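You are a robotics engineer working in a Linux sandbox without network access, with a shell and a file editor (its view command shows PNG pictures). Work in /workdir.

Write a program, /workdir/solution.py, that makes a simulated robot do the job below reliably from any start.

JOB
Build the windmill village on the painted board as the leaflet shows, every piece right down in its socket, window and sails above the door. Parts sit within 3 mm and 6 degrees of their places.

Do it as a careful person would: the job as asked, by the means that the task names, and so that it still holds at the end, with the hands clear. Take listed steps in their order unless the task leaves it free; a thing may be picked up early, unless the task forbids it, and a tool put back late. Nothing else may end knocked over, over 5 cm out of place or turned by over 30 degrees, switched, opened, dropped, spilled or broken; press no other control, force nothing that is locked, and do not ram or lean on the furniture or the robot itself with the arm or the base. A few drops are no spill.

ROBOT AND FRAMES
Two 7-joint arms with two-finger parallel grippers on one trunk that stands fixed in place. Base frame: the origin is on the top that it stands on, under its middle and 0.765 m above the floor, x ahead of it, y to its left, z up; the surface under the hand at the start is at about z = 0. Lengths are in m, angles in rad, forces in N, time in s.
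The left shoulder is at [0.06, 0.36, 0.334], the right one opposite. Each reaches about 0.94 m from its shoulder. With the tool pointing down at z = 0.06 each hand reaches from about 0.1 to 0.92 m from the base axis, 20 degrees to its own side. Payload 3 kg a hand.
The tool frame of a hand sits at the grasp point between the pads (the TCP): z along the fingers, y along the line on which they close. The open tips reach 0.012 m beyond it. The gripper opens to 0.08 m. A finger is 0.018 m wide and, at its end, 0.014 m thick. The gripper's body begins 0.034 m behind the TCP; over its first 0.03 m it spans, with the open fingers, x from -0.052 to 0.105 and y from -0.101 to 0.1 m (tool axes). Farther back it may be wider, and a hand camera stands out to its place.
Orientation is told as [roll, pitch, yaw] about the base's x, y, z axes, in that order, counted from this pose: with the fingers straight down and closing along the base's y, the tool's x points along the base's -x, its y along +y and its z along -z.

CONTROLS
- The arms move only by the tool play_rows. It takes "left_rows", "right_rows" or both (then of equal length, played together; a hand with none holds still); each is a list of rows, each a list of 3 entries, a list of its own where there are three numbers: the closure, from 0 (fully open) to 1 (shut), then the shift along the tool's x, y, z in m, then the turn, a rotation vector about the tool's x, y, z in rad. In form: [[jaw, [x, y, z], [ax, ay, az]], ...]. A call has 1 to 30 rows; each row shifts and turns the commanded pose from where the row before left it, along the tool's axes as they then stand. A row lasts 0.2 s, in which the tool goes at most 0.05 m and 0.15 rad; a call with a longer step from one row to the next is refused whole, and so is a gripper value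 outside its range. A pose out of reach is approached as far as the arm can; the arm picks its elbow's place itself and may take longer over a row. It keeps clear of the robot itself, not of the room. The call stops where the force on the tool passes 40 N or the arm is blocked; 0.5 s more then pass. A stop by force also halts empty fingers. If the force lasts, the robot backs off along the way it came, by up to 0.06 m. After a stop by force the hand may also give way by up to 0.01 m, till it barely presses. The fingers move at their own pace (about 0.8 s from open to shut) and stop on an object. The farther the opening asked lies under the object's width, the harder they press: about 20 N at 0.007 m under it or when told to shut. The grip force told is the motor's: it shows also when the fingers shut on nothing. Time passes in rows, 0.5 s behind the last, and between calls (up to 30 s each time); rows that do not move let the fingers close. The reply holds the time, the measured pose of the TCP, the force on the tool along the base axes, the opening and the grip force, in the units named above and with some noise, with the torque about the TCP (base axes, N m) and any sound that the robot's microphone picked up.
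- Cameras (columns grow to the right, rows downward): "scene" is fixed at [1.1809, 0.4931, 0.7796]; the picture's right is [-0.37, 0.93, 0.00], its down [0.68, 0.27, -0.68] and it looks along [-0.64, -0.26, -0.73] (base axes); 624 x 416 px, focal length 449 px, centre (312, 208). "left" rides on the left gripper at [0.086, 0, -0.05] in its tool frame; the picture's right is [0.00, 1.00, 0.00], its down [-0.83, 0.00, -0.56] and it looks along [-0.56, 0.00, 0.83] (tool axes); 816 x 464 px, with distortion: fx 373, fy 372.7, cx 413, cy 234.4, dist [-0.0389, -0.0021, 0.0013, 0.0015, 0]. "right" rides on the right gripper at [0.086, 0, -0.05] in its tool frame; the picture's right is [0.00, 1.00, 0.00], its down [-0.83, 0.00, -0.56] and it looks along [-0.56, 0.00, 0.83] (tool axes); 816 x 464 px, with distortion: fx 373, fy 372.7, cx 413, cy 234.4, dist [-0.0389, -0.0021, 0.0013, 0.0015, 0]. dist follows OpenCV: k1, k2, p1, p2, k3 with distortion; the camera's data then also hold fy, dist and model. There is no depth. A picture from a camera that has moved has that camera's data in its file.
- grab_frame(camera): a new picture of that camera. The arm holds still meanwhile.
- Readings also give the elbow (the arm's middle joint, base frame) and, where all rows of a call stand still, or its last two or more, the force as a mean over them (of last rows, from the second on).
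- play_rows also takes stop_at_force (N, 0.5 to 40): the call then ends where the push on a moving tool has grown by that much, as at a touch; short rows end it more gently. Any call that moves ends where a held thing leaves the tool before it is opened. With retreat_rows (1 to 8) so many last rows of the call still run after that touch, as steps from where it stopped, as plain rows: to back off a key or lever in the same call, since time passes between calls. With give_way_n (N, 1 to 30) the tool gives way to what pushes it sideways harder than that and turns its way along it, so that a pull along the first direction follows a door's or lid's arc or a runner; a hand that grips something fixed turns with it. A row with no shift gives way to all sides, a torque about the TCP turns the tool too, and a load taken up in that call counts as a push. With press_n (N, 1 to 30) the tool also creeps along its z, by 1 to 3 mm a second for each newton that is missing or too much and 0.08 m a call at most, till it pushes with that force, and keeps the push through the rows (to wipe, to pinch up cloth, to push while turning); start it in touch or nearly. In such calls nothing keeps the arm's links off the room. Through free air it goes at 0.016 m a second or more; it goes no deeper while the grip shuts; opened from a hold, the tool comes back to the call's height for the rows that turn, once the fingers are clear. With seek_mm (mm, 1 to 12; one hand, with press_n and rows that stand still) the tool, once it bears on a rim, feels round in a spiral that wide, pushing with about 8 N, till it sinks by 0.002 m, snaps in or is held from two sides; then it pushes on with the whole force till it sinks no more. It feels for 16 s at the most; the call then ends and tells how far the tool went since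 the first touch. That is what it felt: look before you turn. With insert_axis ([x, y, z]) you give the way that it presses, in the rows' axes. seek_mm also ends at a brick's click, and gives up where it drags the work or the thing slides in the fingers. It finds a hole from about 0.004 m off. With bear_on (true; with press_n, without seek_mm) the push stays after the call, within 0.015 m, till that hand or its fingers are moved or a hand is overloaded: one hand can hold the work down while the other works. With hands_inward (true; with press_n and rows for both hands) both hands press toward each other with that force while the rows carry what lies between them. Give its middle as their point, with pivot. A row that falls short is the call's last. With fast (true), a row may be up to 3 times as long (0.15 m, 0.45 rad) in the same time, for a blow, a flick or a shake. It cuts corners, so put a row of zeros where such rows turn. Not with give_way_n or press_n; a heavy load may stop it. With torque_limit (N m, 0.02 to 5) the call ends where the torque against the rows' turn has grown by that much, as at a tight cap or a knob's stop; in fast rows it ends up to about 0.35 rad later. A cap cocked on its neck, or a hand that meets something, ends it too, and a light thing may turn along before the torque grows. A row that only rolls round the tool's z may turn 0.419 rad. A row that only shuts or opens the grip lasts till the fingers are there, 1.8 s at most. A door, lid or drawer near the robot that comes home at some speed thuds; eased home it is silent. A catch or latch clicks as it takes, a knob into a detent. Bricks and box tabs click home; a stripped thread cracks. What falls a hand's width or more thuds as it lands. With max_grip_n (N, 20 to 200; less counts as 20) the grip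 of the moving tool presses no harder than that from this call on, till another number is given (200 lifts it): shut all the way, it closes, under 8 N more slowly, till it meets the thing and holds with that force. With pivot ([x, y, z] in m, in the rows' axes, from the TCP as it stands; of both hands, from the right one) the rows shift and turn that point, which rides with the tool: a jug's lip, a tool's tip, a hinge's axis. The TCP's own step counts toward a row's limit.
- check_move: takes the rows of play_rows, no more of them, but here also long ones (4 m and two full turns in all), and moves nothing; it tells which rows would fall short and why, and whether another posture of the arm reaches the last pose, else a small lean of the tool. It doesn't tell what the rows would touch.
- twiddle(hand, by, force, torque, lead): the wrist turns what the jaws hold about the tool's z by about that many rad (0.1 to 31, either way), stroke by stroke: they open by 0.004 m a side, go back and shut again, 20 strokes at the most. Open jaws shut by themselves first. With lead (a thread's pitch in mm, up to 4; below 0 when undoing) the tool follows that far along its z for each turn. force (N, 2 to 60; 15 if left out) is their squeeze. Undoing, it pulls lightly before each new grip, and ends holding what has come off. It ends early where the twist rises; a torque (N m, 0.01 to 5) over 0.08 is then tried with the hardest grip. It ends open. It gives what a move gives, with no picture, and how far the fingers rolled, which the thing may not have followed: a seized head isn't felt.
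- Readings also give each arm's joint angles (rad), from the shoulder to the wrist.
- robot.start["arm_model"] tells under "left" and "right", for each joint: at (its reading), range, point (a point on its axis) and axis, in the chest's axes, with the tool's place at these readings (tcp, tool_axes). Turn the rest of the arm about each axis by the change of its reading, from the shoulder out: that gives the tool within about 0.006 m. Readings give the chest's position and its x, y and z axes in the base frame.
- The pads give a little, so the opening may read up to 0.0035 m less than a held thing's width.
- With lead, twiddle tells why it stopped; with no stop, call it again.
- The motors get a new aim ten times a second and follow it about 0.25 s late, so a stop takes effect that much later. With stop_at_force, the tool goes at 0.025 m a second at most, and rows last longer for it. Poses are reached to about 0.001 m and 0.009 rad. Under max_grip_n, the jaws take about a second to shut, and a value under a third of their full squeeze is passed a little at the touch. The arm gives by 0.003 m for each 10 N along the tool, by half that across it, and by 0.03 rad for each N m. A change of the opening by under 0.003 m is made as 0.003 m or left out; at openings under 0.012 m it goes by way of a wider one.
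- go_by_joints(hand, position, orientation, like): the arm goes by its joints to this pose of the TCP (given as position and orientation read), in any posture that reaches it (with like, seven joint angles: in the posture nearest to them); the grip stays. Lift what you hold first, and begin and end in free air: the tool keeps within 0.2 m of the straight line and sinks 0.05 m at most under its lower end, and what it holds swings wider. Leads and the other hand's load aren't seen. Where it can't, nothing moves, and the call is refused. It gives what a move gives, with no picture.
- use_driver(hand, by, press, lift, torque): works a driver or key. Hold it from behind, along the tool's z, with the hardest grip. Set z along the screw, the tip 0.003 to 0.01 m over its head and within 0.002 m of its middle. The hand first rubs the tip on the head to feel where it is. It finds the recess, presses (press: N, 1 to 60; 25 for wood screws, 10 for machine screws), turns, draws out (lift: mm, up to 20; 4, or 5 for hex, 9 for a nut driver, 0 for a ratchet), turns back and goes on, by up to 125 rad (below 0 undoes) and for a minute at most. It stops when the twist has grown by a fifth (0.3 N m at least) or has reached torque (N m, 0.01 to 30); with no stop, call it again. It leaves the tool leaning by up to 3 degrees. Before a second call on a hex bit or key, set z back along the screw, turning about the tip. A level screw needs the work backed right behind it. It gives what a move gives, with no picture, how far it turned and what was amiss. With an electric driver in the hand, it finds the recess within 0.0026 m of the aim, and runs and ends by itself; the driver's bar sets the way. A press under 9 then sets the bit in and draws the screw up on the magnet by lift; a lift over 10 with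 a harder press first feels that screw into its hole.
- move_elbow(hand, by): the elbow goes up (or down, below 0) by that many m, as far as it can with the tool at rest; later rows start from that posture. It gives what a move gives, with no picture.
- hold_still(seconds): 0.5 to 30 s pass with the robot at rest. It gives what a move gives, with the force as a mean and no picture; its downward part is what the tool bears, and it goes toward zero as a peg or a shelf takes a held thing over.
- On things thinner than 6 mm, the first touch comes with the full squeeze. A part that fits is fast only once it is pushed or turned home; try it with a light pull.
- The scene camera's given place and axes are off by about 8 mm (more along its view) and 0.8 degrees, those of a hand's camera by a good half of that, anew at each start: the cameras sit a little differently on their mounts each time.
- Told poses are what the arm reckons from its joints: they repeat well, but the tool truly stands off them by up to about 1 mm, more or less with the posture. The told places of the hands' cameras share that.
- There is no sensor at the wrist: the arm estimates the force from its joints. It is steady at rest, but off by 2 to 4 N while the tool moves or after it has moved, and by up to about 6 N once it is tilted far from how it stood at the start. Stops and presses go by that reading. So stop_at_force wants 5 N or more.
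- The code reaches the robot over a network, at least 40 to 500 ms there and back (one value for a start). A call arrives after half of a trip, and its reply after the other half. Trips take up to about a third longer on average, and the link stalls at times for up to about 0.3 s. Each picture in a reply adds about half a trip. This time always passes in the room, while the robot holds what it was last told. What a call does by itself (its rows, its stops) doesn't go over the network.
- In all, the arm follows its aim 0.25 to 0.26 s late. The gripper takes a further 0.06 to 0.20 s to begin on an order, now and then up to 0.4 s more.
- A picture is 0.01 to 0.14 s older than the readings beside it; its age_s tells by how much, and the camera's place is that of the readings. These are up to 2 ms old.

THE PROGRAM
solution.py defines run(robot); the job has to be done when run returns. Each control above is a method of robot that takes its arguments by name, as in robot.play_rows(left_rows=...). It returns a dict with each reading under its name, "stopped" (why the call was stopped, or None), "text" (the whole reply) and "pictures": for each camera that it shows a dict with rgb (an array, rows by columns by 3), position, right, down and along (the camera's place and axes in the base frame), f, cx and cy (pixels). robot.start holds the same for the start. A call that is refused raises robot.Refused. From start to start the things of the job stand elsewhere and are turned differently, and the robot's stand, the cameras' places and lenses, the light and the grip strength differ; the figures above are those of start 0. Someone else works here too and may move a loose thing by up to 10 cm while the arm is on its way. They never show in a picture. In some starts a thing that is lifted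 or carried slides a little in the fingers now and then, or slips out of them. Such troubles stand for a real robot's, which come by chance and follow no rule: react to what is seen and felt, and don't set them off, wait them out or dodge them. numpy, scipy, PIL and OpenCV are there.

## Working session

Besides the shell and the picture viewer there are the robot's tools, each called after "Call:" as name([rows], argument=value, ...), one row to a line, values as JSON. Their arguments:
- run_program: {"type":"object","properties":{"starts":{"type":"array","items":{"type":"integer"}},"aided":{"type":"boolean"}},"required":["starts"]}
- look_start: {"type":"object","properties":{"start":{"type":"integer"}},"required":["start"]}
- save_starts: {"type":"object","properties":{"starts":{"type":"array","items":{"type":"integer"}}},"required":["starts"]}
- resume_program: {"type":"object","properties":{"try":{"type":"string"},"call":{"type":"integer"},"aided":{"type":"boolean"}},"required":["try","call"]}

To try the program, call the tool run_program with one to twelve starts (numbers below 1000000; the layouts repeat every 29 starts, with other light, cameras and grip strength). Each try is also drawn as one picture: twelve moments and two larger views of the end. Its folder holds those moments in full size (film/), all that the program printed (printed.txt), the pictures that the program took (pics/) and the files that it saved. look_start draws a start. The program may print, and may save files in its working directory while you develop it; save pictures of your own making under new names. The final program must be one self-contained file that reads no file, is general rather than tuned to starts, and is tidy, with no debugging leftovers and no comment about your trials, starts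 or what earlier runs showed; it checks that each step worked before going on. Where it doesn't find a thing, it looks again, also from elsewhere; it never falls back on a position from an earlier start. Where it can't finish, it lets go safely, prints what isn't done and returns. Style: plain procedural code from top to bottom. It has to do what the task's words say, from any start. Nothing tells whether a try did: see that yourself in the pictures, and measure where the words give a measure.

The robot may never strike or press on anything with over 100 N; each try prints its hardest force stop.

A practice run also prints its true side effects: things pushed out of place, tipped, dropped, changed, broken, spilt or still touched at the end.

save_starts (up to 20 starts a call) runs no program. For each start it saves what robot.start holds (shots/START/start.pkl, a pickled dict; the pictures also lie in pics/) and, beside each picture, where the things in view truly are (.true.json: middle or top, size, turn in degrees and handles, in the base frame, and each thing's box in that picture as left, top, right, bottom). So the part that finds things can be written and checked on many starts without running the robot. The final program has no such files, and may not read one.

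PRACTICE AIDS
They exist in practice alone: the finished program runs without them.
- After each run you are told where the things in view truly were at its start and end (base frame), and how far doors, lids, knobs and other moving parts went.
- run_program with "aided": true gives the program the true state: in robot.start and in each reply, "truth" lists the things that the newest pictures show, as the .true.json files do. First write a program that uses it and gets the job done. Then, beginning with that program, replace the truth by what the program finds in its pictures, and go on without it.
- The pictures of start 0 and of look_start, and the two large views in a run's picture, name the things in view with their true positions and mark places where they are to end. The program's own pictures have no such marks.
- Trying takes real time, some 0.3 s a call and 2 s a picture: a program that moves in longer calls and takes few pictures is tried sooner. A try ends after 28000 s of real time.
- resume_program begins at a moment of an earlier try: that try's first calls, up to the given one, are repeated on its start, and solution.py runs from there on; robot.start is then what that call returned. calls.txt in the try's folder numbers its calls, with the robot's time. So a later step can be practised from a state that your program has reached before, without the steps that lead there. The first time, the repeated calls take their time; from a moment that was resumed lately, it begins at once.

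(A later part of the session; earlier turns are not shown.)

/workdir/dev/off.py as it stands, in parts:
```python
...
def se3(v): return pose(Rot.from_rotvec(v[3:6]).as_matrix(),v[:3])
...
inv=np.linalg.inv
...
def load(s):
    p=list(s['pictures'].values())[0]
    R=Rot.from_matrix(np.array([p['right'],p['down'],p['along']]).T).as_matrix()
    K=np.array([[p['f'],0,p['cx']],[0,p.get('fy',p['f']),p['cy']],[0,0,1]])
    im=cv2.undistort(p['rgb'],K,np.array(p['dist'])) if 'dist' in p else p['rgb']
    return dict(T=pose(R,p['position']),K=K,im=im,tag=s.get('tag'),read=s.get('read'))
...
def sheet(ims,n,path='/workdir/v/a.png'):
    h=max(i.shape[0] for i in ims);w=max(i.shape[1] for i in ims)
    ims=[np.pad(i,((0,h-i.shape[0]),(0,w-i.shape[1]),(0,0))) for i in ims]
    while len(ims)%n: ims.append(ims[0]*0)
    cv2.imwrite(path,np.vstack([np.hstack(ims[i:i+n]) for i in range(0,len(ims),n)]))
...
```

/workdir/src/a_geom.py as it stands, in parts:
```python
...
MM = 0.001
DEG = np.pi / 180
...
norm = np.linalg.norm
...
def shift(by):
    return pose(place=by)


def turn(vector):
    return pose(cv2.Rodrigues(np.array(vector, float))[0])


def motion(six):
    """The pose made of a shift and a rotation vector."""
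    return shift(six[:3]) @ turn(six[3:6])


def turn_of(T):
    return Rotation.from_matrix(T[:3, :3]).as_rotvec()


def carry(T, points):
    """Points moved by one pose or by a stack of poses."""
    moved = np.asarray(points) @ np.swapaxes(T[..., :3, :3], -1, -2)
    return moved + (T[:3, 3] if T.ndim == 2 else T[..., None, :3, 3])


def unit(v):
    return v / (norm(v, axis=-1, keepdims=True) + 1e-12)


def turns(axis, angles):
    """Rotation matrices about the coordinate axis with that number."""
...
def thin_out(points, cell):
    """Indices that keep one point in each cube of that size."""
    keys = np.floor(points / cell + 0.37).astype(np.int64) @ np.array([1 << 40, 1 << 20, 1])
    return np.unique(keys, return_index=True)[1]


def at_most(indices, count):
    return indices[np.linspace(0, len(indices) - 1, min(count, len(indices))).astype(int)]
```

```bash
cd /workdir
cat > src/c_models.py <<'E'
# ---------------------------------------------------------------- the kit, as convex solids (sizes in mm)

COLOURS = {"stone": (185, 172, 145), "sand": (185, 165, 120), "blue": (70, 105, 185), "tile": (185, 85, 65),
           "wood": (100, 68, 52), "bark": (70, 50, 40), "cypress": (52, 90, 54), "olive": (115, 140, 88),
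           "grey": (105, 100, 100), "white": (215, 212, 205), "lawn": (72, 95, 45), "water": (40, 50, 62)}


def solid(points, colour="grey"):
    """The convex hull of points: its planes, its edges with their two faces, and its triangles."""
    points = np.array(points, float) * MM
    hull = ConvexHull(points)
    normals = hull.equations[:, :3]
    edges = [(*points[np.delete(hull.simplices[i], k)], normals[i], normals[j])
             for i, row in enumerate(hull.neighbors) for k, j in enumerate(row)
             if i < j and normals[i] @ normals[j] < 0.99999]
    planes = hull.equations[np.unique(hull.equations.round(5), axis=0, return_index=True)[1]]
    return {"planes": planes.astype(np.float32), "edges": np.array(edges), "triangles": points[hull.simplices],
            "normals": normals, "corners": points[hull.vertices], "colour": COLOURS[colour]}


def box(xs, ys, zs):
    return np.array(list(itertools.product(xs, ys, zs)), float)


def lathe(profile, sides=24, span=None):
    """Points of a (radius, height) profile turned about z."""
    angles = (np.arange(sides) if span is None else np.array(span)) * 2 * np.pi / sides
    return np.array([(r * np.cos(a), r * np.sin(a), z) for r, z in profile for a in angles])


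def ring(profile, colour):
    return [solid(lathe(profile, 24, (k, k + 1)), colour) for k in range(24)]


def egg(middle, radii, pitch=0):
    ball = lathe([(np.sin(a), np.cos(a)) for a in np.linspace(0.2, np.pi - 0.2, 6)], 10)
    return (ball * radii * 1.03) @ turns(1, pitch * DEG).T + middle


def slab(outline, ys):
    """Points of an (x, z) outline drawn out along y."""
    return [(x, y, z) for x, z in outline for y in ys]


def arched(half, foot, top, ys):
    arc = [(half * np.cos(a), top - half + half * np.sin(a)) for a in np.linspace(0, np.pi, 7)]
    return slab(arc + [(-half, foot), (half, foot)], ys)


AXLE_MOUTH = shift((0, -33.5 * MM, 29 * MM)) @ turn(X * 80 * DEG)


def tower_foot():
    return [solid(lathe([(28, 0), (29, 1), (29, 10), (27.3, 52)]), "stone"),
            *ring([(20.5, 52), (27.3, 52), (27, 60), (22.2, 60), (20.5, 58.4)], "stone"),
            solid(box((-9, 9), (-39, -26), (0, 13)), "stone"),
            solid(arched(8.6, 13, 44, (-29.8, -25)), "white"), solid(arched(7, 13, 42.4, (-30.2, -25)), "blue")]


def tower_top():
    return [solid(lathe([(19, 0), (20, 1), (20, 8)]), "stone"), solid(lathe([(27, 8), (25.3, 42)]), "stone"),
            *ring([(18.5, 42), (25.3, 42), (25, 50), (20.2, 50), (18.5, 48.4)], "stone"),
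            solid(arched(6.6, 18, 37, (-27.2, -23)), "white"), solid(arched(5, 19.6, 35.4, (-27.6, -23)), "blue")]


def mill_roof():
    block = carry(AXLE_MOUTH, box((-8.5, 8.5), (-8.5, 8.5), (-26, 0)) * MM) / MM
    hole = carry(AXLE_MOUTH, lathe([(3.5, -1), (3.5, 0.15)], 12) * MM) / MM
    return [solid(lathe([(17, 0), (18, 1), (18, 8)]), "bark"),
            solid(lathe([(28.5, 8), (28.5, 18), (3.5, 49.5), (1.5, 52)]), "tile"),
            solid(block, "wood"), solid(hole, "bark")]


def cypress(height):
    shape = [(5, 0), (9.5, 0.06), (12, 0.15), (12.9, 0.3), (12.2, 0.48), (10.4, 0.66), (7.6, 0.83), (4.4, 0.95), (1.2, 1)]
    return [solid(lathe([(3, 0), (3.8, 1), (3.8, 18)], 12), "bark"),
            solid(lathe([(r, 16 + share * (height - 16)) for r, share in shape], 16), "cypress")]


def olive_tree():
    crown = [(24.5 * np.sin(a), 51 + 16 * np.cos(a)) for a in np.linspace(0.15, np.pi - 0.15, 10)]
    return [solid(lathe([(3, 0), (3.8, 1), (3.8, 20)], 12), "bark"), solid(lathe([(3.8, 20), (5.5, 37)], 12), "bark"),
            solid(lathe(crown, 20), "olive")]


def sail_cross():
    solids = [solid(lathe([(2.2, 0), (3, 1), (3, 21)], 12), "bark"),
              solid(lathe([(7, 20), (8, 21), (8, 43), (7, 44)], 16), "wood")]
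    bars = [box((6, 73), (-2, 2), (29, 33)), box((20, 73), (18.4, 20), (30, 32))]
    bars += [box((x - 0.6, x + 0.6), (2, 18.4), (30.2, 31.8)) for x in np.linspace(20.6, 72.4, 7)]
    return solids + [solid(bar @ turns(2, a * DEG).T, "wood") for a in (45, 135, 225, 315) for bar in bars]


def stone_well():
    return [solid(lathe([(15, 0), (16, 1), (16, 22)]), "stone"), solid(lathe([(11, 21), (11, 22.2)]), "water"),
            *ring([(11, 22), (16, 22), (16, 29), (11, 29)], "stone"),
            *ring([(11, 29), (17, 29), (17, 32), (11, 32)], "stone")]


def well_roof():
    solids = [solid([(x, y, z) for x in (-29, 29) for y, z in ((-15, 55), (15, 55), (15, 61), (0, 69), (-15, 61))], "wood"),
              solid(lathe([(2.5, -22), (2.5, 22)], 10)[:, ::-1] + (0, 0, 45), "bark")]
    for side in (-1, 1):
        leg = np.vstack([box((-3, 3), (-3, 3), (1, 55)), box((-2.2, 2.2), (-2.2, 2.2), (0,))])
        tiles = [(x, side * y, z) for x in (-29, 29) for y, z in ((0, 69), (0, 71.3), (16, 63), (15, 61))]
        solids += [solid(leg + (25 * side, 0, 0), "wood"), solid(tiles, "tile")]
    return solids


def stone_bridge():
    xs = (-30, -18, -16, -12, -6, 0, 6, 12, 16, 18, 30)
    under = {x: 9 + 11 * np.sqrt(max(0, 1 - (x / 18) ** 2)) for x in xs}
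    deck = {x: 27 - 9 * (x / 30) ** 2 for x in xs}
    solids = []
    for ends in zip(xs, xs[1:]):
        pier = max(map(abs, ends)) == 30
        solids.append(solid(slab([(x, z) for x in ends for z in (0 if pier else under[x], deck[x])], (-12, 12)), "sand"))
        solids += [solid(slab([(x, deck[x] + rise) for x in ends for rise in (0, 4)], ys), "sand")
                   for ys in ((-12, -9), (9, 12))]
    return solids


def clay_donkey():
    plinth = [(x, side * y, z) for x, y in ((-23, 10), (12, 10), (23, 4)) for side in (-1, 1) for z in (0, 12)]
    solids = [solid(plinth, "lawn"), solid(egg((-4, 0, 35), (15.5, 7, 7.5)), "grey"),
              solid(egg((12.5, 0, 42), (8.5, 4, 4.5), -50), "grey"), solid(egg((21, 0, 45.5), (8, 3.8, 4), 25), "grey"),
              solid(egg((26, 0, 42.5), (3, 3, 3)), "white")]
    for side in (-1, 1):
        solids += [solid(egg((-4, 7.5 * side, 38), (7.5, 4, 8)), "white"),
                   solid(egg((15.3, 2.8 * side, 53), (2, 1.3, 5.3), -12), "grey")]
        solids += [solid(lathe([(1.8, 12), (1.8, 32)], 10) + (x, 3.6 * side, 0), "grey") for x in (-13.5, 6.5)]
    return solids


def outside_of(shape, points):
    """For each point and each solid of a shape, how far the point lies beyond the solid's planes."""
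    planes = shape["planes"]
    return np.maximum.reduceat(points.astype(np.float32) @ planes[:, :3].T + planes[:, 3], shape["first"], axis=1)


def joined(solids):
    return {"planes": np.vstack([s["planes"] for s in solids]),
            "first": np.cumsum([0] + [len(s["planes"]) for s in solids[:-1]]),
            "corners": np.vstack([s["corners"] for s in solids])}


def skin_points(body, spacing):
    """Points spread over a solid, each with its normal."""
    a, b, c = body["triangles"].transpose(1, 0, 2)
    face = np.repeat(np.arange(len(a)), np.ceil(2 * norm(np.cross(b - a, c - a), axis=1) / spacing ** 2).astype(int))
    u, v = np.sort(np.random.default_rng(0).random((2, len(face), 1)), axis=0)
    points = u * a[face] + (v - u) * b[face] + (1 - v) * c[face]
    return np.c_[points, body["normals"][face]][thin_out(points, spacing)]


def shape_of(solids):
    """A piece's solids together with samples of their outer skin and of their outer edges."""
    shape = joined(solids)
    skin, rims = [], []
    for k, body in enumerate(solids):
        rim = np.array([np.r_[a + (b - a) * (i + 0.5) / count, unit(b - a), left, right]
                        for a, b, left, right in body["edges"]
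                        for count in [round(norm(b - a) / (1.8 * MM))] for i in range(count)])
        for samples, kept in ((skin_points(body, 1.2 * MM), skin), (rim, rims)):
            free = np.delete(outside_of(shape, samples[:, :3]), k, axis=1).min(1) > 0.05 * MM
            kept.append(np.c_[samples[free], np.tile(body["colour"], (free.sum(), 1))])
    shape["points"], shape["normals"], shape["colours"] = np.hsplit(np.random.default_rng(0).permutation(np.vstack(skin)), 3)
    shape["rims"] = np.vstack(rims).reshape(-1, 5, 3)
    shape["tree"] = cKDTree(shape["points"])
    shape["middle"] = (shape["corners"].min(0) + shape["corners"].max(0)) / 2
    shape["radius"] = norm(shape["corners"] - shape["middle"], axis=1).max()
    return shape


E
cat > src/d_fit.py <<'E'
# ---------------------------------------------------------------- pictures, and fitting a shape to them

def project(view, points):
    """Pixels and depths of base-frame points."""
    local = (points - view["pose"][:3, 3]) @ view["pose"][:3, :3]
    depth = np.maximum(local[..., 2], 1e-4)
    return local[..., :2] / depth[..., None] * view["lens"].diagonal()[:2] + view["lens"][:2, 2], depth


def rays(view, pixels):
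    flat = (pixels - view["lens"][:2, 2]) / view["lens"].diagonal()[:2]
    return np.concatenate([flat, np.ones(flat.shape[:-1] + (1,))], -1) @ view["pose"][:3, :3].T


def within(view, pixels, border):
    return ((pixels > border) & (pixels < np.array(view["image"].shape[1::-1]) - 1 - border)).all(-1)


def sample(image, pixels):
    """The image at a two-dimensional table of pixel places."""
    return cv2.remap(image, pixels.astype(np.float32), None, cv2.INTER_LINEAR, borderMode=cv2.BORDER_REPLICATE)


def tint(rgb):
    """Colours as redness, blueness and brightness, on a log scale."""
    log = np.log(np.asarray(rgb, np.float32) + 12)
    return np.stack([log[..., 0] - log[..., 1], log[..., 2] - log[..., 1], log[..., 1]], -1)


def likeness(seen, painted):
    """How well seen colours go with painted ones, from 0 to 1, allowing for light and shade."""
    off = (tint(seen) - tint(painted)) / np.float32([0.17, 0.22, 0.6])
    return np.exp(-0.5 * (off ** 2).sum(-1))


def hidden_by(shape, T, eye, points):
    """Which points a shape at pose T hides from the eye."""
    back = inv(T)
    eye, points = carry(back, eye), carry(back, points)
    middle = shape["corners"].mean(0)
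    way = unit(points - eye)
    near = norm(np.cross(way, middle - eye), axis=1) < norm(shape["corners"] - middle, axis=1).max()
    planes = shape["planes"]
    slope = way[near].astype(np.float32) @ planes[:, :3].T
    slope[slope == 0] = 1e-9
    crossing = -(planes[:, :3] @ eye + planes[:, 3]).astype(np.float32) / slope
    enters = np.maximum.reduceat(np.where(slope < 0, crossing, 0), shape["first"], axis=1)
    leaves = np.minimum.reduceat(np.where(slope > 0, crossing, 9), shape["first"], axis=1)
    hidden = np.zeros(len(points), bool)
    hidden[near] = (np.minimum(leaves, norm(points[near] - eye, axis=1)[:, None]) - enters > 0.15 * MM).any(1)
    return hidden


def in_sight(view, points, blockers):
    seen = within(view, project(view, points)[0], 4)
    for shape, T in blockers + view["fingers"]:
        seen[seen] = ~hidden_by(shape, T, view["pose"][:3, 3], points[seen])
    return seen


def outline(view, shape, T, others, count):
    """Samples of the silhouette and the sharp edges that a view shows of a shape at pose T."""
    rims = shape["rims"]
    to_eye = unit(carry(inv(T), view["pose"][:3, 3]) - rims[:, 0])
    facing = np.einsum("nkj,nj->nk", rims[:, 2:4], to_eye)
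    border = facing[:, 0] * facing[:, 1] < 0
    sharp = (facing.min(1) > 0.15) & ((rims[:, 2] * rims[:, 3]).sum(1) < 0.75)
    chosen = at_most(np.flatnonzero(border | sharp), 2 * count)
    chosen = at_most(chosen[in_sight(view, carry(T, rims[chosen, 0]), [(shape, T)] + others)], count)
    return rims[chosen], border[chosen]


def edge_marks(view, rims, border, T, reach):
    """Across each outline sample, the likeliest image edges within reach (pixels), with their weights."""
    points = carry(T, rims[:, 0])
    pixels = project(view, points)[0]
    along = unit(project(view, points + 1e-4 * rims[:, 1] @ T[:3, :3].T)[0] - pixels)
    across = along[:, ::-1] * (1, -1)
    outward = project(view, points + 1e-4 * (rims[:, 2] + rims[:, 3]) @ T[:3, :3].T)[0] - pixels
    across[(across * outward).sum(1) < 0] *= -1
    steps = np.arange(-reach - 2, reach + 2.1, 0.5)
    line = pixels[:, None] + steps[:, None] * across[:, None]
    strip = sum(sample(view["image"], line + k * along[:, None]).astype(np.float32) for k in (-2, -1, 0, 1, 2)) / 5
    strip *= view["gain"]
    slope = norm(strip[:, 5:-3] - strip[:, 3:-5], axis=2) / np.sqrt(strip[:, 4:-4].mean((1, 2)) + 20)[:, None]
    weight = slope ** 2 / (slope ** 2 + 0.5 ** 2) * np.sqrt(slope / (slope.max(1, keepdims=True) + 1e-6))
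    inner, outer = likeness(strip[:, 1:-7], rims[:, None, 4]), likeness(strip[:, 8:], rims[:, None, 4])
    weight *= np.where(border[:, None], (0.3 + 0.7 * np.sqrt(inner)) * (1 - 0.5 * outer), 0.6)
    left, mid, right = slope[:, :-2], slope[:, 1:-1], slope[:, 2:]
    weight = weight[:, 1:-1] * ((mid > left) & (mid >= right))
    offset = steps[5:-5] + np.clip(0.25 * (right - left) / np.maximum(2 * mid - left - right, 1e-6), -0.25, 0.25)
    best = np.argsort(-weight, axis=1)[:, :4]
    return {"view": view, "points": rims[:, 0], "border": border, "pixels": pixels, "across": across,
            "offset": np.take_along_axis(offset, best, 1), "weight": np.take_along_axis(weight, best, 1)}


def belief(T, frame, shifts, angles):
    """A pose that is expected, with its spreads (mm, degrees) along and about the axes of a frame."""
    return {"pose": T, "frame": frame, "spread": np.r_[np.ones(3) * shifts * MM, np.ones(3) * angles * DEG]}


def loose_belief(shape, T, shifts=5, angles=10):
    return belief(T, shift(carry(T, shape["middle"])), shifts, angles)


def departure(prior, T):
    """How far a pose lies from an expected one, in the belief's frame."""
    change = inv(prior["frame"]) @ T @ inv(prior["pose"]) @ prior["frame"]
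    return np.r_[change[:3, 3], turn_of(change)]


def fit_edges(shape, T, views, prior, others=(), reaches=(10, 5, 3)):
    """Moves a shape until its outline lies on the edges in all views: (pose, share of outline found).

    With several views each may slide by a fraction of a pixel, as the told camera poses are not exact."""
    frame, count = prior["frame"], len(views)
    slack = np.zeros(1 + 2 * count)
    stiffness = 1 / np.r_[prior["spread"], 0.3, np.full(2 * count, 0.7 if count > 1 else 0.01)] ** 2
    found = [np.zeros(1)]
    for reach in reaches:
        outlines = [outline(view, shape, T, list(others), 260) for view in views]
        marks = [(k, edge_marks(views[k], *seen, T, reach)) for k, seen in enumerate(outlines) if len(seen[0]) > 12]
        if not marks:
            return T, 0.0
        for blur in np.geomspace(reach / 2, max(0.6, reach / 6), 6):
            normal = np.diag(stiffness)
            pull = -stiffness * np.r_[departure(prior, T), slack]
            found = []
            for k, mark in marks:
                view, across = mark["view"], mark["across"]
                points = carry(T, mark["points"])
                pixels, depth = project(view, points)
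                now = ((pixels + slack[1 + 2 * k:3 + 2 * k] - mark["pixels"]) * across).sum(1) + slack[0] * mark["border"]
                gap = mark["offset"] - now[:, None]
                share = mark["weight"] * np.exp(-0.5 * (gap / blur) ** 2)
                share /= share.sum(1, keepdims=True) + 0.15
                gain = np.c_[across * view["lens"][0, 0], -((pixels - view["lens"][:2, 2]) * across).sum(1)]
                gain = gain / depth[:, None] @ view["pose"][:3, :3].T @ frame[:3, :3]
                rows = np.zeros((len(points), len(pull)))
                rows[:, :3], rows[:, 3:6] = gain, np.cross(carry(inv(frame), points), gain)
                rows[:, 6], rows[:, 7 + 2 * k:9 + 2 * k] = mark["border"], across
                normal += rows.T @ (rows * share.sum(1)[:, None]) / (2.5 * blur) ** 2
                pull += rows.T @ (share * gap).sum(1) / (2.5 * blur) ** 2
                found.append((np.minimum(1, mark["weight"] / 0.25) * np.exp(-0.5 * (gap / 1.0) ** 2)).max(1))
            step = np.linalg.solve(normal, pull)
            T = frame @ motion(step) @ inv(frame) @ T
            slack += step[6:]
    return T, float(np.concatenate(found).mean())


def colour_match(shape, T, views, others=(), only=None):
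    """How well the skin in sight has its paint's colour: (mean likeness, samples seen)."""
    chosen = np.arange(400) if only is None else np.flatnonzero((shape["colours"] == COLOURS[only]).all(1))[:40]
    points, normals = carry(T, shape["points"][chosen]), shape["normals"][chosen] @ T[:3, :3].T
    scores = [np.zeros(0)]
    for view in views:
        seen = (unit(view["pose"][:3, 3] - points) * normals).sum(1) > 0.25
        seen[seen] = in_sight(view, points[seen], [(shape, T)] + list(others))
        if seen.any():
            rgb = sample(view["image"], project(view, points[seen])[0][None])[0] * view["gain"]
            scores.append(likeness(rgb, shape["colours"][chosen][seen]))
    scores = np.concatenate(scores)
    return scores.sum() / max(1, len(scores)), len(scores)


E
cat > dev/dbg.py <<'E'
import glob,pickle,time,sys,os
for f in sorted(glob.glob('/workdir/src/*.py')): exec(compile(open(f).read(),f,'exec'))
np.set_printoptions(precision=2, suppress=True, linewidth=170)
from off import sheet, grid
def overlay(view,items,centre=None,size=370,radius=None,text=''):
    shape,T=items[0]
    c,d=project(view,carry(T,shape['middle']) if centre is None else centre)
    r=(radius or shape['radius'])*1.1*view['lens'][0,0]/d;k=size/(2*r)
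    A=np.array([[k,0,size/2-k*c[0]],[0,k,size/2-k*c[1]]])
    if view['pose'][2,1]>0: A=np.array([[-1,0,size],[0,-1,size]])@np.vstack([A,[0,0,1]])
    im=cv2.warpAffine(np.ascontiguousarray(view['image'][:,:,::-1]),A,(size,size),flags=cv2.INTER_CUBIC)
    for (shape,T),col in zip(items,[(0,255,0),(255,0,255),(255,255,0),(0,255,255)]*5):
        rims,b=outline(view,shape,T,[],500)
        for p,bb in zip(project(view,carry(T,rims[:,0]))[0]@A[:,:2].T+A[:,2],b):
            cv2.circle(im,(int(p[0]*16),int(p[1]*16)),14,col,-1,cv2.LINE_AA,4)
    for cc,t in (((0,0,0),3),((255,255,255),1)): cv2.putText(im,text,(3,14),0,.45,cc,t)
    return im
E
cat > dev/f1.py <<'E'
from dbg import *
import off
S=pickle.load(open('../runs/006_start6/shots.pkl','rb'))
x=np.load('x6.npy')
V=[off.load(s) for s in S]
V=[dict(pose=v['T']@off.se3(x[:6]/1000),lens=v['K'],image=v['im'],fingers=[],gain=np.ones(3,np.float32)) for v in V]
tr={t['name']:t for s in S[:22] for t in s['truth']}
L=[('well roof',well_roof,[22,23,24,25]),('stone well',stone_well,[26,27,28]),('mill tower foot',tower_foot,[29,30,31,27]),('mill tower top',tower_top,[32,33,17]),('mill roof',mill_roof,[35,36,33,32]),('short cypress',lambda:cypress(85),[38,32,37]),('little olive tree',olive_tree,[39,40,41]),('tall cypress',lambda:cypress(125),[41,42,7]),('sail cross',sail_cross,[43,44,47,42]),('clay donkey',clay_donkey,[45,47,46]),('stone bridge',stone_bridge,[44,43,7])]
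if __name__=='__main__':
  out=[]
  for n,f,idx in L:
    t0=time.time();sh=shape_of(f());t=tr[n];t1=time.time()
    T=shift(t['centre'])@turn(Z*t['yaw']*DEG)@shift(-sh['middle'])
    vs=[V[i] for i in idx]
    T2,q=fit_edges(sh,T,vs,loose_belief(sh,T))
    print(n,np.ptp(sh['corners'],axis=0)*1000,len(sh['planes']),len(sh['points']),round(q,2),np.array(colour_match(sh,T2,vs)),departure(loose_belief(sh,T),T2)*[1000,1000,1000,57,57,57],round(t1-t0,2),round(time.time()-t1,2))
    out+=[overlay(v,[(sh,T2)],size=390) for v in (vs[1:3] if n=='well roof' else vs[1:2] if n in('stone well','little olive tree') else vs[:1] if 'cyp' in n else vs[:3] if n in('sail cross','mill roof') else vs[:2])]
  sheet(out,5)
E
cd dev; python3 f1.py
```

```text
well roof [58.  32.  71.3] 51 6008 0.74 [  0.74 396.  ] [-0.09 -0.27  0.65 -0.3   0.06 -0.45] 0.03 0.03
stone well [34. 34. 32.] 364 4147 0.92 [  0.73 289.  ] [-0.15 -0.36  0.04  0.04 -0.28 -0.55] 0.07 0.02
mill tower foot [58. 68. 60.] 270 12711 0.7 [  0.84 328.  ] [ 0.37 -0.42 -0.11 -0.11 -0.21  0.14] 0.09 0.05
mill tower top [54.  54.6 50. ] 266 9527 0.68 [  0.82 346.  ] [ 0.38 -0.43  0.45  0.14 -1.25 -0.22] 0.07 0.03
mill roof [57.   63.48 52.  ] 144 7553 0.79 [  0.55 449.  ] [ 0.37 -0.42  0.43 -0.66 -0.26 -0.07] 0.03 0.03
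short cypress [25.8 25.8 85. ] 156 3898 0.79 [  0.48 398.  ] [-0.64  0.27  0.32  1.4   0.84  0.55] 0.02 0.02
little olive tree [48.39 48.39 66.82] 222 5223 0.71 [  0.66 360.  ] [-0.82 -0.68 -0.25 -0.88  0.73 -1.85] 0.03 0.02
tall cypress [ 25.8  25.8 125. ] 156 5701 0.82 [  0.53 342.  ] [ 0.55  0.51 -0.34  0.26 -0.05 -0.68] 0.03 0.02
sail cross [131.52 131.52  44.  ] 292 7194 0.73 [  0.42 375.  ] [ 0.97  0.03 -0.41 -0.09  0.07  0.37] 0.07 0.05
clay donkey [51.97 22.54 58.32] 472 4689 0.67 [  0.58 381.  ] [-0.27 -0.69 -0.08 -0.46 -0.27 -0.19] 0.05 0.04
stone bridge [60. 24. 31.] 180 4897 0.83 [  0.89 361.  ] [-0.67 -0.68  0.69 -0.18  0.63 -0.31] 0.05 0.03
```

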